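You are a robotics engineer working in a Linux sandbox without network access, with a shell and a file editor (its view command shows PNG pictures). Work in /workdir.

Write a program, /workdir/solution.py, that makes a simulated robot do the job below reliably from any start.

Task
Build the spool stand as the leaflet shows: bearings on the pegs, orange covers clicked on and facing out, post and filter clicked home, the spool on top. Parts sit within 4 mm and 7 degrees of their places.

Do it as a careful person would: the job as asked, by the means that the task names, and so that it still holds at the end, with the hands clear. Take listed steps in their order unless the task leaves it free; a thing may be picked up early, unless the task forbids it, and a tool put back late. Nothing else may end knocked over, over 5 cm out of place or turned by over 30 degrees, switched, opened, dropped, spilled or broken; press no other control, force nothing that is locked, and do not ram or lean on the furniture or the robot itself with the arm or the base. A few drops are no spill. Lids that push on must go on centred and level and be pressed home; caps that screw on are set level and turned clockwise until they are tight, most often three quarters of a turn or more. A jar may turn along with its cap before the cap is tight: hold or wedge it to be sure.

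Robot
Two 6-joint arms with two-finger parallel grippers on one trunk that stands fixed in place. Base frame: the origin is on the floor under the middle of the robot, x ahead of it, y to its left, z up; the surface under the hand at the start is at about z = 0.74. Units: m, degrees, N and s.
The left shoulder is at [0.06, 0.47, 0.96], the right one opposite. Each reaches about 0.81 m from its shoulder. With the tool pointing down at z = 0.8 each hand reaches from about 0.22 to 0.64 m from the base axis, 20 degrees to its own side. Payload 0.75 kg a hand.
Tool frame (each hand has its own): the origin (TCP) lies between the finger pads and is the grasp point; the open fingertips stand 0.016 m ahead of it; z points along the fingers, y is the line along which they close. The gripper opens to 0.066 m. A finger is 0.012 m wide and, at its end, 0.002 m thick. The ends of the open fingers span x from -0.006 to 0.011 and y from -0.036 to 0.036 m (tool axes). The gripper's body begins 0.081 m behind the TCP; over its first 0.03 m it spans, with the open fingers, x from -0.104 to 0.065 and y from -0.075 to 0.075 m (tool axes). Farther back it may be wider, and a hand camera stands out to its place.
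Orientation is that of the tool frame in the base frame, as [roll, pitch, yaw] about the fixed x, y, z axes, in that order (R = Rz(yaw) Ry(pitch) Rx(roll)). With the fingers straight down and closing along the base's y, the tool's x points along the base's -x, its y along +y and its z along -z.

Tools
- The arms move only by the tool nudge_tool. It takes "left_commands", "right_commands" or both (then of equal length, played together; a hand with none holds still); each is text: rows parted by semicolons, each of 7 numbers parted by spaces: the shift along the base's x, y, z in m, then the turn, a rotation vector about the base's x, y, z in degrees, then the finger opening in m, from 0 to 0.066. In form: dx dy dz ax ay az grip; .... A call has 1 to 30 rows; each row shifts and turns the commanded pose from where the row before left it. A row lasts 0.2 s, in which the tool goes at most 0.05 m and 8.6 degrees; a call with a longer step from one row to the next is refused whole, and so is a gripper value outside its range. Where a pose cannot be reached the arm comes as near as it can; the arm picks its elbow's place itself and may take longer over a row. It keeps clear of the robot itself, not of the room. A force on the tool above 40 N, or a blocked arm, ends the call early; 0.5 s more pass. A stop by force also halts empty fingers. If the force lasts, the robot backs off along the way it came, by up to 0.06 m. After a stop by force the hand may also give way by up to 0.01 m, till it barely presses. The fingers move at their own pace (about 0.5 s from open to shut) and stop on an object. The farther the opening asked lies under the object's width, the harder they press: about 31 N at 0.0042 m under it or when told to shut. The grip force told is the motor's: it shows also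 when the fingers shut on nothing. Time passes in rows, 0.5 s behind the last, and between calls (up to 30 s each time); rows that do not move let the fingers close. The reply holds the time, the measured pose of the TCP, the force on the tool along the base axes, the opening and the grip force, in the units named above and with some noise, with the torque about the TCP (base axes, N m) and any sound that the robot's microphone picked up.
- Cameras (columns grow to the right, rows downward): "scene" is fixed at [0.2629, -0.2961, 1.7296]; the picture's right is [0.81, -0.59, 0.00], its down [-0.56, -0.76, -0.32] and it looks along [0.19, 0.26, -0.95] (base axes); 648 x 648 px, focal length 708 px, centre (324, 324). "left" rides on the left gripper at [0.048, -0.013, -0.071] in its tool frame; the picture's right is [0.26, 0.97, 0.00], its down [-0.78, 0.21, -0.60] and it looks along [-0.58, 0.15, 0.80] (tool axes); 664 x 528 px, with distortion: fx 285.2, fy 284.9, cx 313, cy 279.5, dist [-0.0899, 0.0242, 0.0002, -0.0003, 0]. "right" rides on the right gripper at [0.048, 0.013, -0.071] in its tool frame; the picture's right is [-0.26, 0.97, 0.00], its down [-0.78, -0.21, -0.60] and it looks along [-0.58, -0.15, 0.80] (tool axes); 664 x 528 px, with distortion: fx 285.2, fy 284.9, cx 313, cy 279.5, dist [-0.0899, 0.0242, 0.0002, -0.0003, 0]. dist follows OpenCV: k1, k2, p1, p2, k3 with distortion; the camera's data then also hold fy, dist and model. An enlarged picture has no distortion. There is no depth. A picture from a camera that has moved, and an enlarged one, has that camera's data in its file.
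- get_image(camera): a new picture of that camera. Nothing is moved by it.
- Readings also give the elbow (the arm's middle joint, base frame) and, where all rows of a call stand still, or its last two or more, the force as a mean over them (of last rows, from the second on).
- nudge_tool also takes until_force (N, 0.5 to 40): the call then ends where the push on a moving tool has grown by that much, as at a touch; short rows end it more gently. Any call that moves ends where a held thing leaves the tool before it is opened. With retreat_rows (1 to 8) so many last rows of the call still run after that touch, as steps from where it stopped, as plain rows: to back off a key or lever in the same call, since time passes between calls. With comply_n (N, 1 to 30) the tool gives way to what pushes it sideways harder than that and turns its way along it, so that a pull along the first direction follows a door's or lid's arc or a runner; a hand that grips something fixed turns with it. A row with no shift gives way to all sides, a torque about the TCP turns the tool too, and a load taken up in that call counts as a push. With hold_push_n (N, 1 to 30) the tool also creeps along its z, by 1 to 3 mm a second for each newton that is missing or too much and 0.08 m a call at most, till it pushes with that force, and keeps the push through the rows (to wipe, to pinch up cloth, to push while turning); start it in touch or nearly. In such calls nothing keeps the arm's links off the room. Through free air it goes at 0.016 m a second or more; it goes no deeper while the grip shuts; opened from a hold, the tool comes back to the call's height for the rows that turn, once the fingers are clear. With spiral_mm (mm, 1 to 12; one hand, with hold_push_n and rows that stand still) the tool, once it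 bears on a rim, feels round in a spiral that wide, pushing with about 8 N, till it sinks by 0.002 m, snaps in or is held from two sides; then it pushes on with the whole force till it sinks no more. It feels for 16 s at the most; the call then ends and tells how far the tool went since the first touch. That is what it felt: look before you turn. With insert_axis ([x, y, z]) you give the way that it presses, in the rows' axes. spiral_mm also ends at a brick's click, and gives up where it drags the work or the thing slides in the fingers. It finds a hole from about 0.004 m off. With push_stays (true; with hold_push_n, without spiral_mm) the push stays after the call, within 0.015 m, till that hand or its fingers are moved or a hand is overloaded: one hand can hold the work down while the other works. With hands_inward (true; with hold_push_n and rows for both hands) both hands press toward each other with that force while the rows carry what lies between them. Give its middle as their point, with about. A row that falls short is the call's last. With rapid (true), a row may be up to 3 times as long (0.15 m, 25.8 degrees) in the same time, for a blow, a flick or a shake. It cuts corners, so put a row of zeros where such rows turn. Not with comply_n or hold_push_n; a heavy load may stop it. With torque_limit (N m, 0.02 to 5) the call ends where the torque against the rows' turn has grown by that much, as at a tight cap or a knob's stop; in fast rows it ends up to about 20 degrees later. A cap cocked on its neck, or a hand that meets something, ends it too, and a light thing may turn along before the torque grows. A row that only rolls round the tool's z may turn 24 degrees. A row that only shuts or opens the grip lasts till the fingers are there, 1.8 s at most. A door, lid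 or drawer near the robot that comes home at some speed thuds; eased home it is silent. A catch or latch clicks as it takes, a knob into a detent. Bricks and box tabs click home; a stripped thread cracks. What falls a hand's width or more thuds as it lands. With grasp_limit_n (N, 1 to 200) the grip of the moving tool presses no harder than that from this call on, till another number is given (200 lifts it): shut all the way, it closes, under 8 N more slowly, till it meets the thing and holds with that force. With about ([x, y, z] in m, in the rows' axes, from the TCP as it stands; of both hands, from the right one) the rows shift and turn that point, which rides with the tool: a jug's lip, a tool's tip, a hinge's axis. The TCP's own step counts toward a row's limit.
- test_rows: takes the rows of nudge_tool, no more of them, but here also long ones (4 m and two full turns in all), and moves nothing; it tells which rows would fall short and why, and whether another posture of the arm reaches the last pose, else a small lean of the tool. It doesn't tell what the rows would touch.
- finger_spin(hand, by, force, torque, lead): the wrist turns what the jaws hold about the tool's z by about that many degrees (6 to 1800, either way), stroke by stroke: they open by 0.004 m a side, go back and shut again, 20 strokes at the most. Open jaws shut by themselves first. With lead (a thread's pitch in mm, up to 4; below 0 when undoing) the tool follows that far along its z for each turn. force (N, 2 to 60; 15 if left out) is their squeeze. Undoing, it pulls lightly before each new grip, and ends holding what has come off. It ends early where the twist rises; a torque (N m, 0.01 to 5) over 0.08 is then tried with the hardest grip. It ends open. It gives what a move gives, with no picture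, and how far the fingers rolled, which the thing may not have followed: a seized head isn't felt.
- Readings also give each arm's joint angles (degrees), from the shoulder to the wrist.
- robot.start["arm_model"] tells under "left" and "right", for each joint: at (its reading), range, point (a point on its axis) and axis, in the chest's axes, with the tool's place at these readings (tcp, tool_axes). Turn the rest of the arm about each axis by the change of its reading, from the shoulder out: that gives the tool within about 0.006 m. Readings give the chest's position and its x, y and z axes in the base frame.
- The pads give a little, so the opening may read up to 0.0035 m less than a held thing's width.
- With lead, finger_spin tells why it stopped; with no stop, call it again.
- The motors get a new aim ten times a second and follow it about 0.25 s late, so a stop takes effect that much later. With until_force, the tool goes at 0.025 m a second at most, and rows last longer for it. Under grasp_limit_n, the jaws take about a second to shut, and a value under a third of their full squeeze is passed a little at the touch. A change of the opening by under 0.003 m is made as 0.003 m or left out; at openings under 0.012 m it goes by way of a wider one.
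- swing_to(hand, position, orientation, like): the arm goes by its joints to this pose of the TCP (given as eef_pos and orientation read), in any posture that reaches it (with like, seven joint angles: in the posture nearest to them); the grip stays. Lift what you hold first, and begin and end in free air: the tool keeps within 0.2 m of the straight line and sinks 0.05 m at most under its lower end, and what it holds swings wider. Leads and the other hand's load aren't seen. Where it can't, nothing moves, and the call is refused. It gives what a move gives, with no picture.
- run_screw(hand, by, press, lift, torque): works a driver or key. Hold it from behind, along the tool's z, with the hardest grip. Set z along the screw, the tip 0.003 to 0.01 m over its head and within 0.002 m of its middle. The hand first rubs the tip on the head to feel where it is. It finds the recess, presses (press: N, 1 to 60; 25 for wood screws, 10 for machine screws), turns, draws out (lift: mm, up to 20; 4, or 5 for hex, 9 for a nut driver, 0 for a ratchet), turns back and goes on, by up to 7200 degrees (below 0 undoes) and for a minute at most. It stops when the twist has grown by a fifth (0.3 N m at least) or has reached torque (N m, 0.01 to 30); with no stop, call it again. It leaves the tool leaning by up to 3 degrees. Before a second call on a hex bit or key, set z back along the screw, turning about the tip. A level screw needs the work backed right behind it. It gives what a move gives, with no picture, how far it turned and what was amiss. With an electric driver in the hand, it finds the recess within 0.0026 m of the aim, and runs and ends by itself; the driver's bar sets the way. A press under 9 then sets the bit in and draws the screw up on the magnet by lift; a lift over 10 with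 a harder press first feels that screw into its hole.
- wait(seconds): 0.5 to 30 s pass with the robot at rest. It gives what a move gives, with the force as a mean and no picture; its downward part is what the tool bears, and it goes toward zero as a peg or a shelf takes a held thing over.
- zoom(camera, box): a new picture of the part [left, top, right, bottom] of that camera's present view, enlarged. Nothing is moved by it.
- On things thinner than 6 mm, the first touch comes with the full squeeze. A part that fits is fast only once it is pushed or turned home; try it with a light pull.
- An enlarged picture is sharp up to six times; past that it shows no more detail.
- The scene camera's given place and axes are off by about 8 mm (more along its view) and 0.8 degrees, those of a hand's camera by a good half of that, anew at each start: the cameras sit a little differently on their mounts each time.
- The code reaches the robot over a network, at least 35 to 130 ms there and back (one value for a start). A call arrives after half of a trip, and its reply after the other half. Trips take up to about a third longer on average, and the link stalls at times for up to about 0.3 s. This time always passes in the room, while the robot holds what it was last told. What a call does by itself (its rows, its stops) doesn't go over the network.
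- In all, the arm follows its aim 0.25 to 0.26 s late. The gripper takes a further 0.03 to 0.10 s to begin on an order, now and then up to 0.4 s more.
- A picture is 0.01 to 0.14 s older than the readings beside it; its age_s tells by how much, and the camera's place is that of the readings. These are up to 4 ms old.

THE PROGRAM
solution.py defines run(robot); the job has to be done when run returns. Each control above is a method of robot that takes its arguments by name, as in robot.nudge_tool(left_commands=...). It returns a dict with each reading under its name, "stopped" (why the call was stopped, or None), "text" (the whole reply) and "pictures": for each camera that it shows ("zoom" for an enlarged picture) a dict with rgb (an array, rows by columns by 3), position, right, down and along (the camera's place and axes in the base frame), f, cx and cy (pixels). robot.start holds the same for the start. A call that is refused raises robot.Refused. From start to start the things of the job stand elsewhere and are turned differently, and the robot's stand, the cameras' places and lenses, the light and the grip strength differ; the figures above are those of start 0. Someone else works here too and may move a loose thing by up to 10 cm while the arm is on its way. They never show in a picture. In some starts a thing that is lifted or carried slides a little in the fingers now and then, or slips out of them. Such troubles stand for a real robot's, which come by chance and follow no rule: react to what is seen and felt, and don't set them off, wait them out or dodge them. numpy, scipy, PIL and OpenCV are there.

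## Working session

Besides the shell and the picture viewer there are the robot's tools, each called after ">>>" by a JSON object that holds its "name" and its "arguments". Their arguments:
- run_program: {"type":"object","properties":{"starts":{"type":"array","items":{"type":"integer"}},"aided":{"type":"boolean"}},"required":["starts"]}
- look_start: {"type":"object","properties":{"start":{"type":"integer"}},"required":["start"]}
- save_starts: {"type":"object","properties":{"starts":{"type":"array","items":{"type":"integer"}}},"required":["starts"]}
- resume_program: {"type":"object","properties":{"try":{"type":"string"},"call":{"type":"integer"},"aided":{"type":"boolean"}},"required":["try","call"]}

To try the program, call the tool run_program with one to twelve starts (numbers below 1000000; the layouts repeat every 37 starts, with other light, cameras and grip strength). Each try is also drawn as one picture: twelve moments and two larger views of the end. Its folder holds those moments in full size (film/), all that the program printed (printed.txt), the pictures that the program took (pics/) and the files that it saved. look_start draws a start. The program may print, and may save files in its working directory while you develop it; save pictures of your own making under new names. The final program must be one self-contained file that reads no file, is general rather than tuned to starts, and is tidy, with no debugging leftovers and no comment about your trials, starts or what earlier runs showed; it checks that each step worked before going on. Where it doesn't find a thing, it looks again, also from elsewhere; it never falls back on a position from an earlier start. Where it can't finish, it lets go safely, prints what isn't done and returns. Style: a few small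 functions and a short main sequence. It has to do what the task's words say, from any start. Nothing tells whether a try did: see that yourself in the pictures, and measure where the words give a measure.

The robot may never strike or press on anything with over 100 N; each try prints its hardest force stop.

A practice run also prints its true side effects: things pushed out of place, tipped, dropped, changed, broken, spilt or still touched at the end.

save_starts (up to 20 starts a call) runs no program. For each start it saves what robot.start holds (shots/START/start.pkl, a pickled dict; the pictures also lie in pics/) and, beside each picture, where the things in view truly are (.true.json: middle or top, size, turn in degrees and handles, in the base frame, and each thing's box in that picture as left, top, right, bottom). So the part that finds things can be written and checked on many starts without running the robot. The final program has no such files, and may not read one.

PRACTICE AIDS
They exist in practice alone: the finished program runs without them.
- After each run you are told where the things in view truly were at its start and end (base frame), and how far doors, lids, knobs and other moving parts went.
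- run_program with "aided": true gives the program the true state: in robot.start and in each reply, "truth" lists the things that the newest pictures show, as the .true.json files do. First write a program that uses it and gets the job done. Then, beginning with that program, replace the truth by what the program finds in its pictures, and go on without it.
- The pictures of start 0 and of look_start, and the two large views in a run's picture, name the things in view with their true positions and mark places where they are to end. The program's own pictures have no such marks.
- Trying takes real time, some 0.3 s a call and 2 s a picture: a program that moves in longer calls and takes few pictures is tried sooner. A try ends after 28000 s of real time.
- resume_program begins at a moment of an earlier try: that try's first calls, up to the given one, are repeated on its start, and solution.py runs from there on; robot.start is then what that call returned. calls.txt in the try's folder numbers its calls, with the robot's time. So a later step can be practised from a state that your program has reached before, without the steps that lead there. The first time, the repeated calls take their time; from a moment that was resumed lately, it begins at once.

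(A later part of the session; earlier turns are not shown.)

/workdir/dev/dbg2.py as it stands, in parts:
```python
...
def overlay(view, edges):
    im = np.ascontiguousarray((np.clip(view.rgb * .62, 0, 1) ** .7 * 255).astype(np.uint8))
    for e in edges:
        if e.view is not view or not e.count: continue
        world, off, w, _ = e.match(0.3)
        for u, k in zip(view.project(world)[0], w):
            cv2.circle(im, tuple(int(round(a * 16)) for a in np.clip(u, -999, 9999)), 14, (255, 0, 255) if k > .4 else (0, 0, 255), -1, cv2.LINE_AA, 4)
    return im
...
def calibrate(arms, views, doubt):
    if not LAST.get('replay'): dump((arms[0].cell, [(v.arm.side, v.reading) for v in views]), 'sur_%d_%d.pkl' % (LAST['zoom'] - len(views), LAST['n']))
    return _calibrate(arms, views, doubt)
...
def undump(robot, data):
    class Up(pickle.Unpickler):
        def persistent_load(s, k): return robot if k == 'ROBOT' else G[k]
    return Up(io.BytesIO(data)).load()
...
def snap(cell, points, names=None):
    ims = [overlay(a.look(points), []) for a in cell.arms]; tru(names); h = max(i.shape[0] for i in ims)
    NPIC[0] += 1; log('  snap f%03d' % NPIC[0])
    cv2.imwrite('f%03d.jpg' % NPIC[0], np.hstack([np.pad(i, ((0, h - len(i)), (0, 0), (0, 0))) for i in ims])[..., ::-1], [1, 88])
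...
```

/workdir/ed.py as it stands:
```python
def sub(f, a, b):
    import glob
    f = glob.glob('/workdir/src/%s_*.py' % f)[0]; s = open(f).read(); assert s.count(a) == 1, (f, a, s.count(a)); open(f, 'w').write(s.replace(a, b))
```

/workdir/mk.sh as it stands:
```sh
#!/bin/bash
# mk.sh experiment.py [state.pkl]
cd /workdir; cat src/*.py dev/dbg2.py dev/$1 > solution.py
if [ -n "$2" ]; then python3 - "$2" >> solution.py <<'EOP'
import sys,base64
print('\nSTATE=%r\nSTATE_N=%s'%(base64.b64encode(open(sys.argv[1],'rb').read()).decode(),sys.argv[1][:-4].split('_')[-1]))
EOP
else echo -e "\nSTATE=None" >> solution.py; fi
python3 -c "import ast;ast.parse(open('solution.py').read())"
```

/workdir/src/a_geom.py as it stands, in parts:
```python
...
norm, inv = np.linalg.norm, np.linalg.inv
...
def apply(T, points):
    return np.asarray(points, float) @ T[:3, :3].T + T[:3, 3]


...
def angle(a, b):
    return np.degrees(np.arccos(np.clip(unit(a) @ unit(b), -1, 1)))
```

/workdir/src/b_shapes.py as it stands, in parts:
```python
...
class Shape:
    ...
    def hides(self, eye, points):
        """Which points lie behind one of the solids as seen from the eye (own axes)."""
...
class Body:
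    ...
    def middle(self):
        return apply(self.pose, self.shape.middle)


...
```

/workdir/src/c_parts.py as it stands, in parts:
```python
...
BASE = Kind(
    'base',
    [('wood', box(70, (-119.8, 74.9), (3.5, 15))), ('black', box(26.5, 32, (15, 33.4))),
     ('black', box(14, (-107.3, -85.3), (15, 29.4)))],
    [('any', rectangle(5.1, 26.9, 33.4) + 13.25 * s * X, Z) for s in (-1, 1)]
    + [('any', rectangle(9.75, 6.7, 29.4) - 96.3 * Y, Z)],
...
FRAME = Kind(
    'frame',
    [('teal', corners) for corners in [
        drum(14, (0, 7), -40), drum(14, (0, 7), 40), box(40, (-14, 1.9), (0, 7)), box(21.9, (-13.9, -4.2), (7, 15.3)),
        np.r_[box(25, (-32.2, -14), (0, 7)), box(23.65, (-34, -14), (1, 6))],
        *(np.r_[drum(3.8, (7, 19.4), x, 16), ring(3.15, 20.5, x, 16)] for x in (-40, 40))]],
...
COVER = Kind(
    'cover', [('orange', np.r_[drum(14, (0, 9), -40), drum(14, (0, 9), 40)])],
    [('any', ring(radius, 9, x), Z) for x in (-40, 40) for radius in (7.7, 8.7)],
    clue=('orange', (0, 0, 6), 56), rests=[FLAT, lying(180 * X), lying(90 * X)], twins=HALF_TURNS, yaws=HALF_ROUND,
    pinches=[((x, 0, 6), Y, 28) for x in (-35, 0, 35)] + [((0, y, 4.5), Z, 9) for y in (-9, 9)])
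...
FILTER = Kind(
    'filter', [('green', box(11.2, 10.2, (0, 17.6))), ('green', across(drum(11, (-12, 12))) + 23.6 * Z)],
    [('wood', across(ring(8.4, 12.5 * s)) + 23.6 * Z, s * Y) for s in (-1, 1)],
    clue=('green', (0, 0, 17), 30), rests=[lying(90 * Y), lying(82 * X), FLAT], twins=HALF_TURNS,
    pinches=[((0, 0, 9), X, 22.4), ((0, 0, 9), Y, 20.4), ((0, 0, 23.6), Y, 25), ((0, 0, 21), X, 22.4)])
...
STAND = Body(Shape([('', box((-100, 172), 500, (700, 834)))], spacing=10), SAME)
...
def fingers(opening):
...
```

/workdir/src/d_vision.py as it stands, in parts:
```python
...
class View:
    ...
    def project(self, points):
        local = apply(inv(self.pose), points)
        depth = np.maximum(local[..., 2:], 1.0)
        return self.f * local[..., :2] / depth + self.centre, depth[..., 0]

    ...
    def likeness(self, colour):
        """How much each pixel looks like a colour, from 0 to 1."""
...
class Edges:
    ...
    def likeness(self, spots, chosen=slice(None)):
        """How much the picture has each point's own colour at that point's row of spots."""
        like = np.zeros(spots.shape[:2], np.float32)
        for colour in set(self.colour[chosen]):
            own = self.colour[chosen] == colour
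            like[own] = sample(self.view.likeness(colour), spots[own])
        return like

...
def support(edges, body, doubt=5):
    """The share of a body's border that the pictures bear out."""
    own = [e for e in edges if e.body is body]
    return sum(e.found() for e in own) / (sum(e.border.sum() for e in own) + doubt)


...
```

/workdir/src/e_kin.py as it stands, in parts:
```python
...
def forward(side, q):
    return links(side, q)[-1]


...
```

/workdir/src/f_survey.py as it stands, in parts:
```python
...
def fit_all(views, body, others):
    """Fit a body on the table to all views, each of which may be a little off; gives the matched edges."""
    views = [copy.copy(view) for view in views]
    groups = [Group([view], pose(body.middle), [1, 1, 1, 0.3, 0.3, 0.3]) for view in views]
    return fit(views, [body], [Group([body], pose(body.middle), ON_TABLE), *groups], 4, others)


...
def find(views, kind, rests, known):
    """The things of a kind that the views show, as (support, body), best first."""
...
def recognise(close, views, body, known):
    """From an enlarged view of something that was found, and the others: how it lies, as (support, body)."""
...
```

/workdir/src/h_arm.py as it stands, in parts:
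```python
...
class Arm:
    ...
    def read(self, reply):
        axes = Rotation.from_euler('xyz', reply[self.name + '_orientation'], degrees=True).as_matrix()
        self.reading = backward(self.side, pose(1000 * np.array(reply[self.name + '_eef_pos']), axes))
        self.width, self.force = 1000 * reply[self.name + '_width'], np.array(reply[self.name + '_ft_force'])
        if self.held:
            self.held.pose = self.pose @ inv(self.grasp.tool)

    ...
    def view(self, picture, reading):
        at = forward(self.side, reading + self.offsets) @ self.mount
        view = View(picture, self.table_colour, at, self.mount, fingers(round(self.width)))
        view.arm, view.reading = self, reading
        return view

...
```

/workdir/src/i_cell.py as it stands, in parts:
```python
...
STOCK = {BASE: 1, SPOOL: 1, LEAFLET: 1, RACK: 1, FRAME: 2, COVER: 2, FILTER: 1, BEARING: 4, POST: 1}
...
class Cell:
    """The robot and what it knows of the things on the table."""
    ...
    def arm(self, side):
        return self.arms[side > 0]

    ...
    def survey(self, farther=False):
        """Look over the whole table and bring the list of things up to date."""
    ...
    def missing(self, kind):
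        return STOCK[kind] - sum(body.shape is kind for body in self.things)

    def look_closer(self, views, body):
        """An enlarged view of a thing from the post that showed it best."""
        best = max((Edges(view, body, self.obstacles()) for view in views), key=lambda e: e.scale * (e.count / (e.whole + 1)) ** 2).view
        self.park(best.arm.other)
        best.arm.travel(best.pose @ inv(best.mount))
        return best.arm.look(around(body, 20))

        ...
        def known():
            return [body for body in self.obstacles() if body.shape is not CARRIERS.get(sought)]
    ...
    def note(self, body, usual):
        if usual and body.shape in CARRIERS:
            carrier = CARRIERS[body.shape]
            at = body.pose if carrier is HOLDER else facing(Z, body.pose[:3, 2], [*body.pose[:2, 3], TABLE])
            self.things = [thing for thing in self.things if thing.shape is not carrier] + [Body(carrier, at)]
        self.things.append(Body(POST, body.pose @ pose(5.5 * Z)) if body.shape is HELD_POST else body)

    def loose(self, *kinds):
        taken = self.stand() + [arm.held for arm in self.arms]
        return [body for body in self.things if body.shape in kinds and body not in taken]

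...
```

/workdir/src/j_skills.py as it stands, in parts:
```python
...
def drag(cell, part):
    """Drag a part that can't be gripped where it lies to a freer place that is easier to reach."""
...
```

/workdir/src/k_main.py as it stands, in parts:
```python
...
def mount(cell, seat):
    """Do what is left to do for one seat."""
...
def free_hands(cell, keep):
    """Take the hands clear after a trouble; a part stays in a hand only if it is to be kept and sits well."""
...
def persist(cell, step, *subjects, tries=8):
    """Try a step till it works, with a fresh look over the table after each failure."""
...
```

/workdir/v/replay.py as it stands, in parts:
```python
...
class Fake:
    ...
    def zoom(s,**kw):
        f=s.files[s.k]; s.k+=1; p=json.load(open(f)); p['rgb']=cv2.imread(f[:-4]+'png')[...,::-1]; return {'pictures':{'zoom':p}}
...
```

View /workdir/v/b.png

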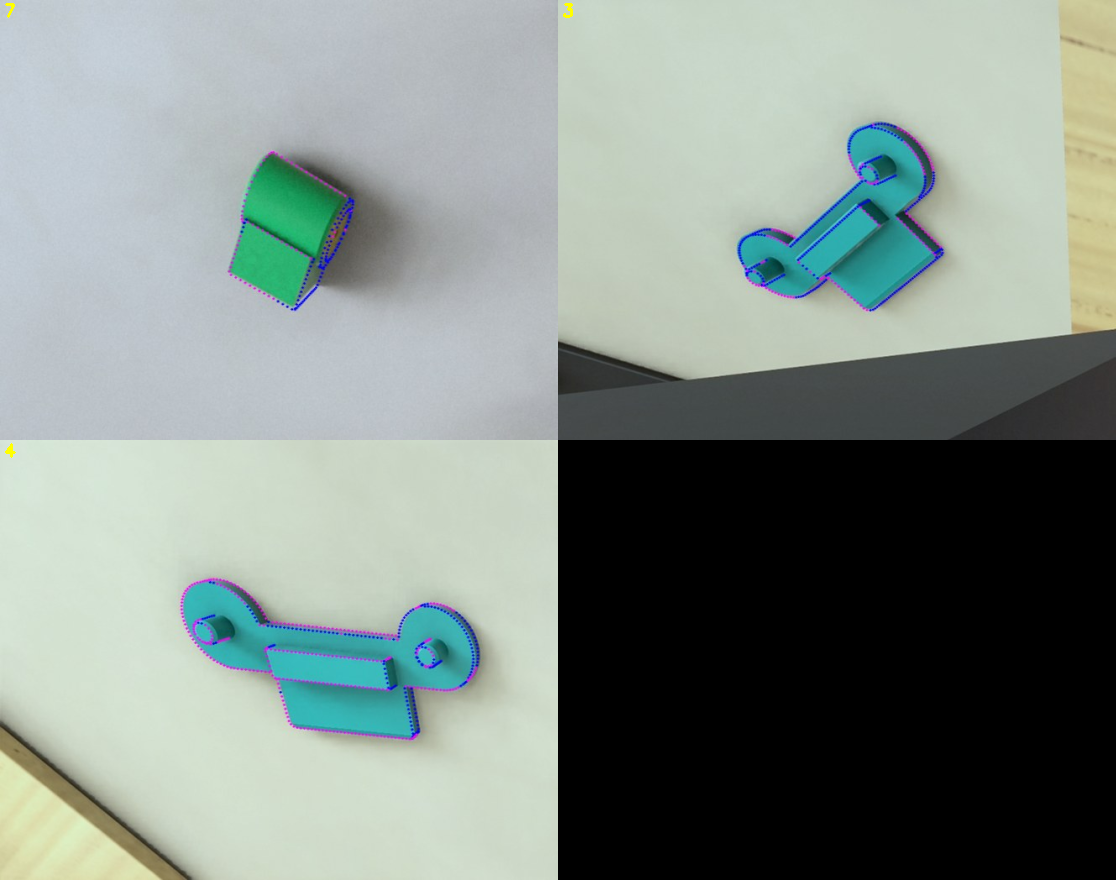

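View /workdir/v/a.png

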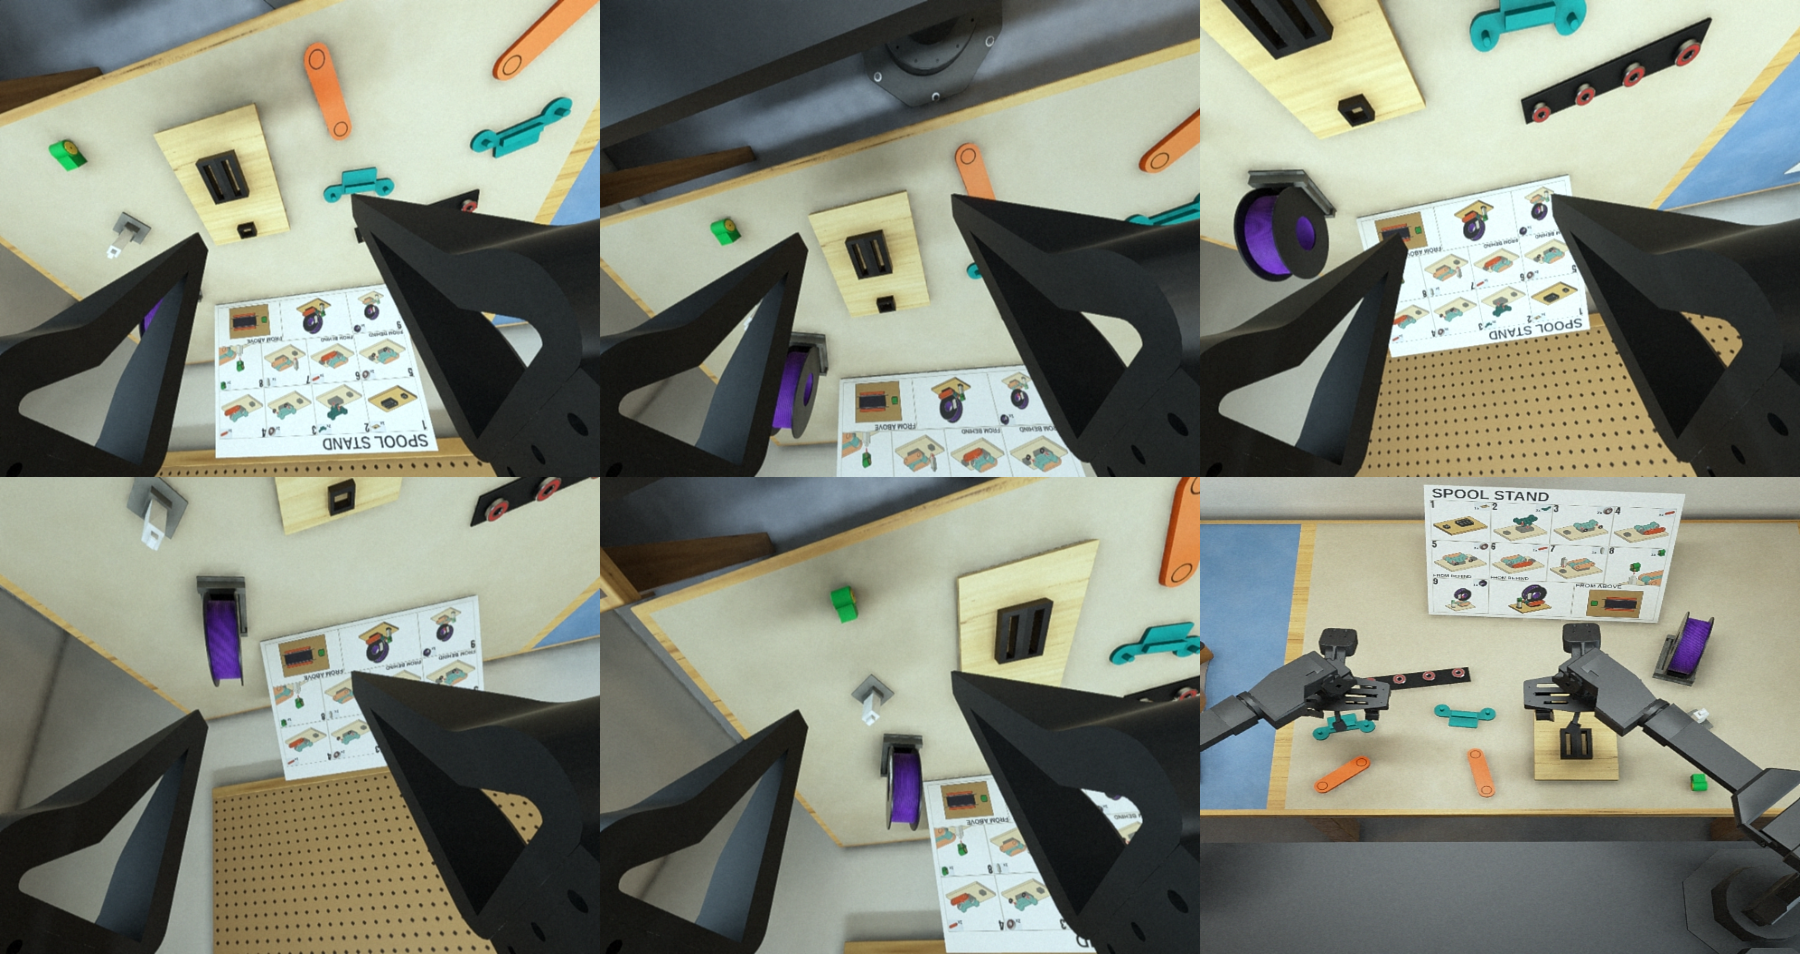

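```bash
cd /workdir && cat v/replay.py; cat v/surv2.py | head -50; ls runs/041_start18 | head -30
```

```text
import sys,os,glob,json
os.chdir('/workdir/v'); d=sorted(glob.glob('/workdir/runs/%s*'%sys.argv[1]))[0]
for f in sorted(glob.glob('/workdir/src/*.py'))+['/workdir/dev/dbg2.py']: exec(open(f).read())
LOG=sys.stdout; LAST['replay']=1
import re
LAST['n']=0; m=re.search(r'STATE_N=(\d+)',open(d+'/solution.py').read()); OFF=int(bool(m) and open(d+'/calls.txt').read().split('\n')[int(m[1])-1].endswith('zoom'))
class Fake:
    def __init__(s,k): s.k=k+OFF; s.files=sorted(glob.glob(d+'/pics/*_zoom.json'),key=lambda f:int(os.path.basename(f).split('_')[0]))
    def zoom(s,**kw):
        f=s.files[s.k]; s.k+=1; p=json.load(open(f)); p['rgb']=cv2.imread(f[:-4]+'png')[...,::-1]; return {'pictures':{'zoom':p}}
def state(n):
    f=glob.glob(d+'/obs_%03d_*'%n)[0]; NPIC[0]=n-1
    return undump(Fake(int(os.path.basename(f).split('_')[2])),open(f,'rb').read())
if __name__=='__main__':
  for n in map(int,sys.argv[2:]):
    cell,a=state(n); cell.observe(*a)
    for arm in cell.arms:
        if arm.held:
            log('hold',gdesc(arm.grasp)); seat=next(s for s in cell.seats if not s.part); log('MISS',gap(seat.at, inv(seat.on.part.pose) @ arm.held.pose))
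exec(open('/workdir/v/off.py').read())
import multiprocessing as mp
_find=find; O=[]
def find(views,kind,rests,known):
    t0=time.time(); f=_find(views,kind,rests,known); kk=POST if kind is HELD_POST else kind
    def err(b):
        c=[(norm(((b.middle if kind is not HELD_POST else b.pose[:3,3])-1e3*np.array(t['centre']))[:2]),t) for t in T if NAMES.get(t['name']) is kk]
        if not c: return '?'
        d,t=min(c,key=lambda o:o[0]); own=b.pose@inv(kind.rests[0]); y=(np.degrees(np.arctan2(own[1,0],own[0,0]))-t['yaw']+45)%90-45
        return '%.0f'%d+('y%.0f'%y if abs(y)>2.5 and d<20 and kind is not BEARING else '')
    O.append(kind.name[:4]+('' if len(rests)==1 else '*')+' '+' '.join('%.2f/%s'%(c,err(b)) for c,b in f[:STOCK[kk]+1])); return f
def one(s):
    global T
    T=things(s); O.clear(); cell,V=offline(s); t0=time.time(); cell.survey()
    pickle.dump([(b.shape.name,b.pose) for b in cell.things],open(f'v/things{s}.pkl','wb'))
    print(s,'%.0fs'%(time.time()-t0),' | '.join(O),flush=True)
with mp.Pool(2) as p: p.map(one,list(map(int,sys.argv[1:])) or STARTS,1)
calls.txt
f001.jpg
f002.jpg
f003.jpg
f004.jpg
f005.jpg
f006.jpg
f007.jpg
f008.jpg
f009.jpg
f010.jpg
f011.jpg
f012.jpg
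film
film.png
log.txt
moves.txt
pics
printed.txt
solution.py
state_survey_48.pkl
state_survey_94.pkl
sur_0_24.pkl
sur_20_94.pkl
```

```bash
cd /workdir && cat v/resur.py 2>/dev/null; cat > v/sv.py <<'EOF'
# replay of a recorded survey: views(run, k)
exec(open('/workdir/v/replay.py').read().split("if __name__")[0])
def survey_views(k=0):
    f=sorted(glob.glob(d+'/sur_*'),key=lambda f:int(f.split('_')[-1][:-4]))[k]; fake=Fake(int(os.path.basename(f).split('_')[1]))
    cell,shots=undump(fake,open(f,'rb').read())
    views=[cell.arm(side).view(fake.zoom()['pictures']['zoom'],r) for side,r in shots]
    return cell,views
EOF
cat > v/t30.py <<'EOF'
exec(open('/workdir/v/sv.py').read())
cell,views=survey_views(); calibrate(cell.arms,views,1)
print([a.table_colour for a in cell.arms])
r=find(views,BASE,BASE.rests,[STAND]); b=r[0][1]; edges=fit_all(views,b,[])
print([round(support([e],b),2) for e in edges])
ims=[]
for v in [e.view for e in edges][2:7]:
    ims.append(np.vstack([overlay(v,edges),np.uint8(255*v.likeness('wood'))[...,None].repeat(3,2)]))
    p=v.project(apply(b.pose,[[45,40,15],[-45,40,15],[45,-60,15],[-45,-60,15],[100,0,0]]))[0].astype(int).clip(0,[663,527])
    print([v.soft[y,x].round(2).tolist() for x,y in p])
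cv2.imwrite('a.png',cv2.resize(np.hstack(ims)[...,::-1],None,fx=.55,fy=.55))
EOF
export OMP_NUM_THREADS=1 OPENBLAS_NUM_THREADS=1; python3 v/t30.py 041_start18 | cut -c1-200
```

```text
# resur.py RUN k : replay the k-th survey of a run
import sys
sys.argv, args = sys.argv[:2], sys.argv[2:]
exec(open('/workdir/v/replay.py').read().replace("__name__=='__main__'", 'False'))
def save(*a): pass
def survey_state(k):
    f = sorted(glob.glob(d + '/sur_*'), key=lambda f: int(f.split('_')[-1][:-4]))[k]
    fake = Fake(int(os.path.basename(f).split('_')[1])); cell, reads = undump(fake, open(f, 'rb').read())
    views = [cell.arm(s).view(fake.zoom()['pictures']['zoom'], r) for s, r in reads]
    return cell, views
wrap(None, 'confirm', lambda r, views, body, *a: sys._getframe(2).f_code.co_name in ('survey', 'follow_stand') and log('confirm', body.shape.name, '%.2f' % r, body.middle))
def redo(k):
    cell, views = survey_state(k); cell.park = lambda arm: None
    cell.look_round = lambda arm, posts: [v for v in views if v.arm is arm]
    cell.survey(); return cell, views
if args and args[0].isdigit():
    for k in args:
        cell, views = redo(int(k))
        for n, v in enumerate(views): cv2.imwrite('f%03d.jpg' % n, overlay(v, [Edges(v, b, cell.things).scan(2) for b in cell.things if Edges(v, b, cell.things).count])[..., ::-1])
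   0    17 offsets [ 0.5  0.2 -0.3 -1.3 -1.7 -3.5] [ 0.3  0.2 -0.3 -2.7 -0.3  1.1]
[array([158., 143., 125.]), array([177., 169., 146.])]
   0    22   find base 1 0.39[ 422. -232.  759.] 0.20[ 797. -263.  758.]
[np.float64(0.76), np.float64(0.7), np.float64(0.69), np.float64(0.45), np.float64(0.43), np.float64(0.52), np.float64(0.26), np.float64(0.48)]
[[1.6100000143051147, 1.7000000476837158, 1.399999976158142], [1.6100000143051147, 1.7000000476837158, 1.399999976158142], [1.6100000143051147, 1.7000000476837158, 1.399999976158142], [1.6100000143051
[[1.2799999713897705, 1.340000033378601, 1.190000057220459], [1.2699999809265137, 1.3300000429153442, 1.149999976158142], [1.309999942779541, 1.3899999856948853, 1.25], [1.2999999523162842, 1.37000000
[[1.149999976158142, 1.2000000476837158, 1.0299999713897705], [1.159999966621399, 1.2000000476837158, 1.0299999713897705], [1.1799999475479126, 1.2599999904632568, 1.1399999856948853], [1.179999947547
[[0.28999999165534973, 0.3400000035762787, 0.4000000059604645], [1.3200000524520874, 1.3700000047683716, 1.1799999475479126], [1.309999942779541, 1.3600000143051147, 1.1699999570846558], [1.3300000429
[[1.090000033378601, 1.2000000476837158, 1.2400000095367432], [0.8399999737739563, 0.8799999952316284, 0.8100000023841858], [1.190000057220459, 1.2599999904632568, 1.149999976158142], [1.1699999570846
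```

View /workdir/v/a.png

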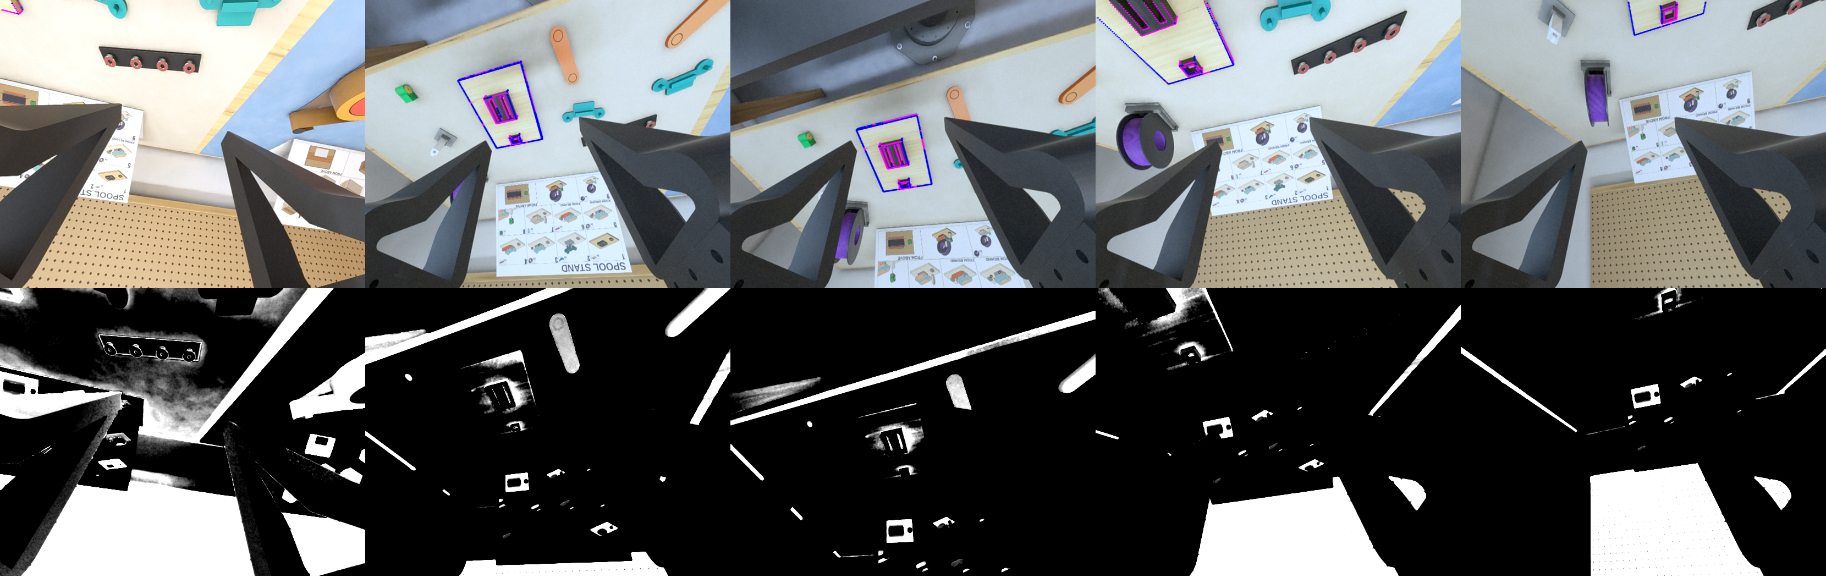

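```bash
cd /workdir && cat > v/t31.py <<'EOF'
import sys,glob,os
runs={}
for r in sorted(glob.glob('/workdir/runs/0*_start*')):
    if glob.glob(r+'/sur_0_*') and glob.glob(r+'/state_survey*'): runs[int(r.split('start')[-1])]=os.path.basename(r)
sys.argv=[0,list(runs.values())[0]]
exec(open('/workdir/v/sv.py').read()); OFF=0
for s,r in sorted(runs.items()):
    d='/workdir/runs/'+r
    try:
        f=sorted(glob.glob(d+'/state_survey*'),key=lambda f:int(f.split('_')[-1][:-4]))[-1 if s==18 else 0]; c=undump(None,open(f,'rb').read())
        cell,views=survey_views()
    except Exception as e: print(r,repr(e)); continue
    b=c.base.part; out=[]
    for side in (-1,1):
        P=[];Q=[]
        for v in views:
            if v.arm.side!=side: continue
            v=cell.arm(side); 
        for v in views:
            if v.arm.side!=side: continue
            v.pose=forward(side,v.reading+c.arm(side).usual_offsets)@v.mount
            for pts,L in (([[x,y,15] for x in (-60,60) for y in range(-110,66,8)],P),([[x,y,0] for x in (-85,85) for y in range(-110,66,8)],Q)):
                w=apply(b.pose,pts); p=v.project(w)[0]; ok=((p>3)&(p<v.size-4)).all(1)
                back=v.mount@inv(v.pose); ok&=~fingers(66).hides(v.mount[:3,3],apply(back,w))
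                L+= [v.soft[int(y),int(x)] for x,y in p[ok]]
        for L in (P,Q):
            L=np.array(L); L=L[L.max(1)>.4] if len(L) else L
            if len(L)<5: out.append('-'); continue
            rr,g,bb=(L/(L.sum(1,keepdims=True)+.15)).T; ch=(rr-g)/2**.5+1j*(rr+g-2*bb)/6**.5
            out.append('h%s c%s'%(np.percentile(np.angle(ch,deg=True),[15,50,85]).round().astype(int),(1000*np.percentile(abs(ch),[15,50,85])).round().astype(int)) if L is P else '(t %d)'%(1000*np.percentile(ch.imag,85)))
    print(r,c.arms[1].table_colour,*out)
EOF
export OMP_NUM_THREADS=1 OPENBLAS_NUM_THREADS=1; python3 v/t31.py
```

```text
029_start0 [188. 174. 140.] (t 74) (t 57) (t 59) (t 29)
035_start1 [164. 150. 125.] (t 67) (t 40) (t 68) (t 47)
035_start2 [242. 224. 183.] (t 59) (t 19) (t 51) (t 10)
040_start3 [213. 183. 143.] (t 95) (t 30) (t 63) (t 7)
035_start4 [180. 161. 127.] (t 92) (t 28) (t 61) (t 24)
040_start5 [187. 166. 131.] (t 80) (t 81) (t 67) (t 6)
041_start6 [176. 152. 121.] - (t 42) (t 64) (t 41)
040_start7 [202. 175. 140.] (t 77) (t 26) (t 61) (t 6)
035_start8 [164. 149. 124.] (t 74) (t 9) (t 68) (t 7)
029_start9 [189. 169. 133.] (t 74) (t 8) (t 56) (t -8)
035_start10 [212. 179. 138.] (t 97) (t 42) (t 73) (t 40)
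041_start12 [190. 165. 135.] (t 93) (t 95) (t 83) (t 49)
029_start13 [216. 195. 155.] (t 59) (t 4) (t 56) (t 11)
040_start14 [203. 179. 139.] (t 84) (t 78) (t 65) (t 48)
040_start15 [187. 174. 141.] (t 65) (t 8) (t 64) (t -2)
040_start16 [168. 139. 107.] - (t 30) (t 66) (t 0)
041_start17 [194. 164. 121.] - - (t 71) (t 45)
041_start18 [177. 169. 146.] (t 70) (t 29) (t 35) (t -14)
041_start19 [175. 158. 129.] (t 87) (t 75) (t 79) (t 50)
```

```bash
cd /workdir && sed -i 's/        for L in (P,Q):/        for isP,L in ((1,P),(0,Q)):/; s/if L is P else/if isP else/; s/np.percentile(ch.imag,85)/np.percentile(ch.imag,50)/' v/t31.py; export OMP_NUM_THREADS=1 OPENBLAS_NUM_THREADS=1; python3 v/t31.py
```

```text
029_start0 [188. 174. 140.] h[80 83 86] c[63 70 76] (t 43) h[77 81 84] c[46 55 61] (t 13)
035_start1 [164. 150. 125.] h[82 83 88] c[53 62 69] (t 20) h[76 79 84] c[50 61 71] (t 7)
035_start2 [242. 224. 183.] h[83 86 90] c[38 50 60] (t 17) h[ 82  99 125] c[26 37 52] (t 3)
040_start3 [213. 183. 143.] h[90 93 94] c[86 89 95] (t 28) h[79 83 99] c[47 58 65] (t 2)
035_start4 [180. 161. 127.] h[86 87 89] c[83 85 93] (t 27) h[76 78 80] c[51 58 64] (t -10)
040_start5 [187. 166. 131.] h[79 86 88] c[61 68 82] (t 9) h[76 81 85] c[47 57 69] (t 0)
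041_start6 [176. 152. 121.] - (t 40) h[84 86 89] c[51 59 65] (t 11)
040_start7 [202. 175. 140.] h[ 94  98 100] c[62 70 77] (t 25) h[78 83 89] c[47 54 62] (t 3)
035_start8 [164. 149. 124.] h[78 80 84] c[58 68 75] (t 6) h[76 80 84] c[51 60 71] (t 0)
029_start9 [189. 169. 133.] h[80 81 84] c[64 68 75] (t 6) h[71 74 77] c[42 50 59] (t -13)
035_start10 [212. 179. 138.] h[90 94 97] c[80 88 98] (t 38) h[79 81 85] c[58 68 75] (t 25)
041_start12 [190. 165. 135.] h[88 93 96] c[79 84 94] (t 23) h[75 80 85] c[58 68 86] (t 12)
029_start13 [216. 195. 155.] h[84 87 92] c[42 52 60] (t 1) h[ 78  85 101] c[25 41 58] (t -3)
040_start14 [203. 179. 139.] h[88 90 93] c[69 77 84] (t 43) h[77 81 84] c[50 60 68] (t 24)
040_start15 [187. 174. 141.] h[78 80 82] c[53 62 67] (t 6) h[79 81 82] c[48 55 65] (t -5)
040_start16 [168. 139. 107.] - (t 29) h[80 83 87] c[50 59 67] (t -4)
041_start17 [194. 164. 121.] - - h[80 84 88] c[52 64 73] (t 6)
041_start18 [177. 169. 146.] h[75 76 77] c[52 70 72] (t 27) h[104 119 140] c[20 27 37] (t -16)
041_start19 [175. 158. 129.] h[83 85 89] c[64 76 88] (t 11) h[75 77 80] c[61 75 82] (t 8)
```

```bash
cd /workdir && rm -rf old/src_g && cp -r src old/src_g && python3 - <<'EOF'
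from ed import sub
sub('d',"'wood': (72, 25, 0.04)","'wood': (85, 38, 0.035)")
sub('d',"""(lit if least < 0.1 else 1)
""","""(lit if least < 0.1 else 1)
                like = np.maximum(like, 0.5 * self.likeness('pale')) if colour == 'wood' else like
""")
EOF
export OMP_NUM_THREADS=1 OPENBLAS_NUM_THREADS=1; for r in 041_start18 041_start12 041_start17; do python3 v/t30.py $r | grep -v "^\[\[" | sed 's/np.float64//g' | cut -c1-200; done; cat v/reg.py v/regcmp.py
```

```text
   0    17 offsets [ 0.5  0.2 -0.2 -1.3 -1.7 -3.6] [ 0.5  0.2 -0.4 -2.7 -0.1  1.3]
[array([158., 143., 125.]), array([177., 169., 146.])]
   0    27   find base 1 0.74[ 422. -233.  758.] 0.38[ 796. -262.  758.] 0.34[ 458. -233.  758.] 0.24[ 756. -347.  759.] 0.23[ 812. -221.  759.] 0.22[636. -67. 759.]
[(0.78), (0.7), (0.69), (0.93), (0.98), (0.92), (0.97), (0.78)]
   0    22 offsets [ 0.4 -0.  -0.3 -1.8  0.1  1.6] [ 0.7  0.3 -0.4 -3.   0.6  1.8]
[array([193., 154., 138.]), array([190., 165., 135.])]
   0    33   find base 1 0.70[ 486. -215.  759.] 0.27[ 507. -193.  758.] 0.24[ 755. -208.  758.] 0.21[ 706. -350.  759.] 0.19[ 779. -232.  758.] 0.17[ 787. -254.  759.]
[(0.46), (0.87), (0.82), (0.79), (0.91), (0.89), (0.94)]
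   0    17 offsets [-1.1 -0.1  0.1 -0.1  1.9  3.7] [-0.3 -0.2 -0.3  1.9 -1.4  2.9]
[array([159., 125., 110.]), array([194., 164., 121.])]
   0    24   find base 1 0.76[ 486. -288.  759.] 0.24[ 769. -298.  758.] 0.21[ 754. -234.  758.] 0.20[ 796. -314.  759.] 0.20[ 796. -339.  758.] 0.18[ 774. -368.  758.]
[(0.62), (0.97), (0.96), (0.86), (0.98), (0.93)]
# reg.py SRC OUT stride RUNS...: replay sampled observes
import sys,os,glob,json,re
src,out,stride=sys.argv[1:4]; runs=sys.argv[4:]
os.chdir('/workdir/v')
for f in sorted(glob.glob('/workdir/%s/*.py'%src)): exec(open(f).read())
h=open('/workdir/dev/dbg2.py').read(); h=h[:h.index("wrap(None, 'recognise'")]; exec(h)
LOG=open(os.devnull,'w'); LAST['replay']=1; LAST['n']=0
def show(*a): pass
class Fake:
    def __init__(s,d,k): s.k=k; s.files=sorted(glob.glob(d+'/pics/*_zoom.json'),key=lambda f:int(os.path.basename(f).split('_')[0]))
    def zoom(s,**kw):
        f=s.files[s.k]; s.k+=1; p=json.load(open(f)); p['rgb']=cv2.imread(f[:-4]+'png')[...,::-1]; return {'pictures':{'zoom':p}}
res={}
for r in runs:
    r,*ns=r.split(':'); d=glob.glob('/workdir/runs/%s'%r)[0]; fs=sorted(glob.glob(d+'/obs_*'))
    fs=[f for f in fs if os.path.basename(f).split('_')[1].lstrip('0') in ns[0].split(',')] if ns else fs[::int(stride)]
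    for f in fs:
        cell,a=undump(Fake(d,int(os.path.basename(f).split('_')[2])),open(f,'rb').read()); t=time.process_time()
        edges=cell.observe(*a); held=[arm for arm in a[0] if arm.held]
        res[r,os.path.basename(f).split('_')[1]]=dict(t=time.process_time()-t,reach=a[3],sup=[(getattr(e.body.shape,'name','fin')[:3],e.view.arm.name[0],round(support([e],e.body),2)) for e in edges if not held or e.body is held[0].held],
            tool=held[0].grasp.tool if held else SAME, rel=inv(cell.base.part.pose)@a[0][0].pose)
pickle.dump(res,open(out,'wb'))
import sys,pickle,glob
exec(open('/workdir/src/a_geom.py').read()); np.set_printoptions(suppress=True,precision=1,linewidth=220)
A,B=[pickle.load(open('/workdir/v/'+f,'rb')) for f in sys.argv[1:3]]
print(len(A),'time',sum(a['t'] for a in A.values()),sum(a['t'] for a in B.values()))
for k in A:
    a,b=A[k],B[k]; d=gap(a['tool'],b['tool']); e=gap(a['rel'],b['rel'])
    if norm(d)>2 or norm(e)>2.5 or len(sys.argv)>3: print(k[0][-7:],k[1],a['reach'],'tool %.1f %.1f'%(norm(d[:3]),norm(d[3:])),'rel %.1f'%norm(e),' '.join('%s%s%.2f'%s for s in a['sup'][:4]),'|',' '.join('%s%s%.2f'%s for s in b['sup'][:4]))
```

```bash
cd /workdir && python3 - <<'EOF'
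from ed import sub
sub('i',"""            if self.missing(kind) and sought.radius < 70:
                share, body = recognise(self.look_closer(views, body), views, body, known())
                share -= 0.2
            if self.missing(kind) and share > sought.sure:
                self.note(body, usual)
""","""            if self.missing(kind) and sought.radius < 70:
                share, body = recognise(self.look_closer(views, body), views, body, known())
            if self.missing(kind) and share > (0.5 if sought.radius < 70 else sought.sure):
                self.note(body, usual)
""")
EOF
export OMP_NUM_THREADS=1 OPENBLAS_NUM_THREADS=1
(python3 v/reg.py old/src_g ra.pkl 12 040_start7 040_start16 040_start14 035_start2 &
python3 v/reg.py src rb.pkl 12 040_start7 040_start16 040_start14 035_start2; wait); python3 v/regcmp.py ra.pkl rb.pkl
```

```text
88 time 76.81286175 75.49740072899998
_start7 219 3 tool 1.4 1.3 rel 3.7 spor0.87 spol0.65 | spor0.88 spol0.65
```

```bash
cd /workdir && cat > dev/e31.py <<'EOF'
def experiment(robot):
    cell = Cell(robot)
    persist(cell, take_stock, tries=3)
    for kind in (COVER, FRAME, FILTER):
        part = max(cell.loose(kind), key=lambda b: b.middle[0])
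        try: drag(cell, part)
        except Trouble as t: print(t)
        snap(cell, None, [kind.name])
        free_hands(cell, 1); cell.survey(farther=any(map(cell.missing, STOCK)))
    print('missing', [k.name for k in STOCK if cell.missing(k)])
EOF
./mk.sh e31.py
```

```text
(no output)
```

>>> {"name": "run_program", "arguments": {"starts": [12,18], "aided": true}}

```text
start 12: the program ran to its end; ended at 384 s after 181 calls; force stops 1, the hardest at 40 N; side effects: none; picture: runs/042_start12/film.png
truly, at the start (base frame, m): stand base middle [0.485, -0.214, 0.756], turned 138.0 degrees; roller frame middle [0.422, 0.167, 0.75], turned 136.0 degrees; ball bearing middle [0.555, 0.155, 0.755], turned -99.0 degrees; ball bearing middle [0.547, 0.104, 0.755], turned -99.0 degrees; roller frame middle [0.379, -0.021, 0.75], turned 99.0 degrees; ball bearing middle [0.538, 0.052, 0.755], turned -99.0 degrees; ball bearing middle [0.53, 0.001, 0.755], turned -99.0 degrees; small spool middle [0.439, -0.404, 0.817], turned 10.0 degrees; frame cover middle [0.278, -0.161, 0.744], turned -63.0 degrees; frame cover middle [0.243, 0.088, 0.744], turned 96.0 degrees; guide post middle [0.273, -0.368, 0.78], turned -95.0 degrees; dust filter middle [0.306, -0.508, 0.751], turned 134.0 degrees; bearing rack middle [0.543, 0.078, 0.748], turned -99.0 degrees; post holder middle [0.273, -0.368, 0.749], turned -95.0 degrees; spool chock middle [0.439, -0.404, 0.75], turned -80.0 degrees; red tape gun middle [0.414, 0.449, 0.769], turned 10.0 degrees
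truly, at the end (base frame, m): stand base middle [0.485, -0.214, 0.756], turned 138.0 degrees; roller frame middle [0.367, 0.197, 0.75], turned 136.0 degrees; ball bearing middle [0.555, 0.155, 0.755], turned -99.0 degrees; ball bearing middle [0.547, 0.104, 0.755], turned -99.0 degrees; roller frame middle [0.379, -0.021, 0.75], turned 99.0 degrees; ball bearing middle [0.538, 0.052, 0.755], turned -99.0 degrees; ball bearing middle [0.53, 0.001, 0.755], turned -99.0 degrees; small spool middle [0.439, -0.404, 0.817], turned 10.0 degrees; frame cover middle [0.334, -0.123, 0.744], turned -60.0 degrees; frame cover middle [0.243, 0.088, 0.744], turned 96.0 degrees; guide post middle [0.273, -0.368, 0.78], turned -95.0 degrees; dust filter middle [0.315, -0.504, 0.751], turned 150.0 degrees; post holder middle [0.273, -0.368, 0.749], turned -95.0 degrees; spool chock middle [0.439, -0.404, 0.75], turned -80.0 degrees; red tape gun middle [0.414, 0.449, 0.769], turned 10.0 degrees; brown carton right bottom flap middle [0.288, 0.655, 0.744], turned to -0.0 degrees (shut 90.0, open 0.0)
truly, parts that move: brown carton right bottom flap turns from 90 (shut) to 0 (open) degrees: -0 at the start, -0 to -0 on the way, -0 at the end; brown carton right wall turns from 90 (shut) to 0 (open) degrees: 2 at the start, 2 to 2 on the way, 2 at the end
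the cover had to be dragged within reach first
the frame had to be dragged within reach first
the right arm was stopped: stopped in row 3 (right hand): the force on the tool passed its limit at 40 N (the readings are from after the stop); the commanded pose is now the measured one
missing []

start 18: the program ran to its end; ended at 377 s after 185 calls; force stops 1, the hardest at 49 N; side effects: none; picture: runs/042_start18/film.png
truly, at the start (base frame, m): stand base middle [0.418, -0.229, 0.756], turned 90.0 degrees; roller frame middle [0.465, -0.039, 0.75], turned -96.0 degrees; ball bearing middle [0.541, 0.127, 0.755], turned -82.0 degrees; ball bearing middle [0.548, 0.075, 0.755], turned -82.0 degrees; roller frame middle [0.444, 0.17, 0.75], turned 102.0 degrees; ball bearing middle [0.556, 0.024, 0.755], turned -82.0 degrees; ball bearing middle [0.564, -0.028, 0.755], turned -82.0 degrees; small spool middle [0.599, -0.422, 0.817], turned -18.0 degrees; frame cover middle [0.338, -0.068, 0.744], turned 14.0 degrees; frame cover middle [0.335, 0.164, 0.744], turned 129.0 degrees; guide post middle [0.449, -0.435, 0.78], turned -58.0 degrees; dust filter middle [0.313, -0.43, 0.751], turned -178.0 degrees; bearing rack middle [0.552, 0.05, 0.748], turned -82.0 degrees; post holder middle [0.449, -0.435, 0.749], turned -58.0 degrees; red tape gun middle [0.464, 0.449, 0.769], turned 10.0 degrees; spool chock middle [0.599, -0.422, 0.75], turned -108.0 degrees
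truly, at the end (base frame, m): stand base middle [0.418, -0.229, 0.756], turned 90.0 degrees; roller frame middle [0.444, -0.057, 0.75], turned -107.0 degrees; ball bearing middle [0.541, 0.127, 0.755], turned -82.0 degrees; ball bearing middle [0.548, 0.075, 0.755], turned -82.0 degrees; roller frame middle [0.444, 0.17, 0.75], turned 102.0 degrees; ball bearing middle [0.556, 0.024, 0.755], turned -82.0 degrees; ball bearing middle [0.564, -0.028, 0.755], turned -82.0 degrees; small spool middle [0.599, -0.422, 0.817], turned -18.0 degrees; frame cover middle [0.301, -0.093, 0.744], turned 12.0 degrees; frame cover middle [0.335, 0.164, 0.744], turned 129.0 degrees; guide post middle [0.449, -0.435, 0.78], turned -58.0 degrees; dust filter middle [0.314, -0.429, 0.751], turned -176.0 degrees; post holder middle [0.449, -0.435, 0.749], turned -58.0 degrees; red tape gun middle [0.464, 0.449, 0.769], turned 10.0 degrees; brown carton right wall middle [0.42, 0.655, 0.744], turned to 2.0 degrees (shut 90.0, open 0.0); spool chock middle [0.599, -0.422, 0.75], turned -108.0 degrees
truly, parts that move: brown carton right wall turns from 90 (shut) to 0 (open) degrees: 2 at the start, 2 to 2 on the way, 2 at the end; brown carton back wall turns from 90 (shut) to 0 (open) degrees: 178 at the start, 178 to 178 on the way, 178 at the end; brown carton right bottom flap turns from 90 (shut) to 0 (open) degrees: -0 at the start, -0 to -0 on the way, -0 at the end; brown carton back bottom flap turns from 90 (shut) to 0 (open) degrees: 0 at the start, 0 to 0 on the way, 0 at the end
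the cover had to be dragged within reach first
the frame had to be dragged within reach first
the right arm was stopped: stopped in row 3 (right hand): the force on the tool passed its limit at 49 N (the readings are from after the stop); the commanded pose is now the measured one
missing []
```

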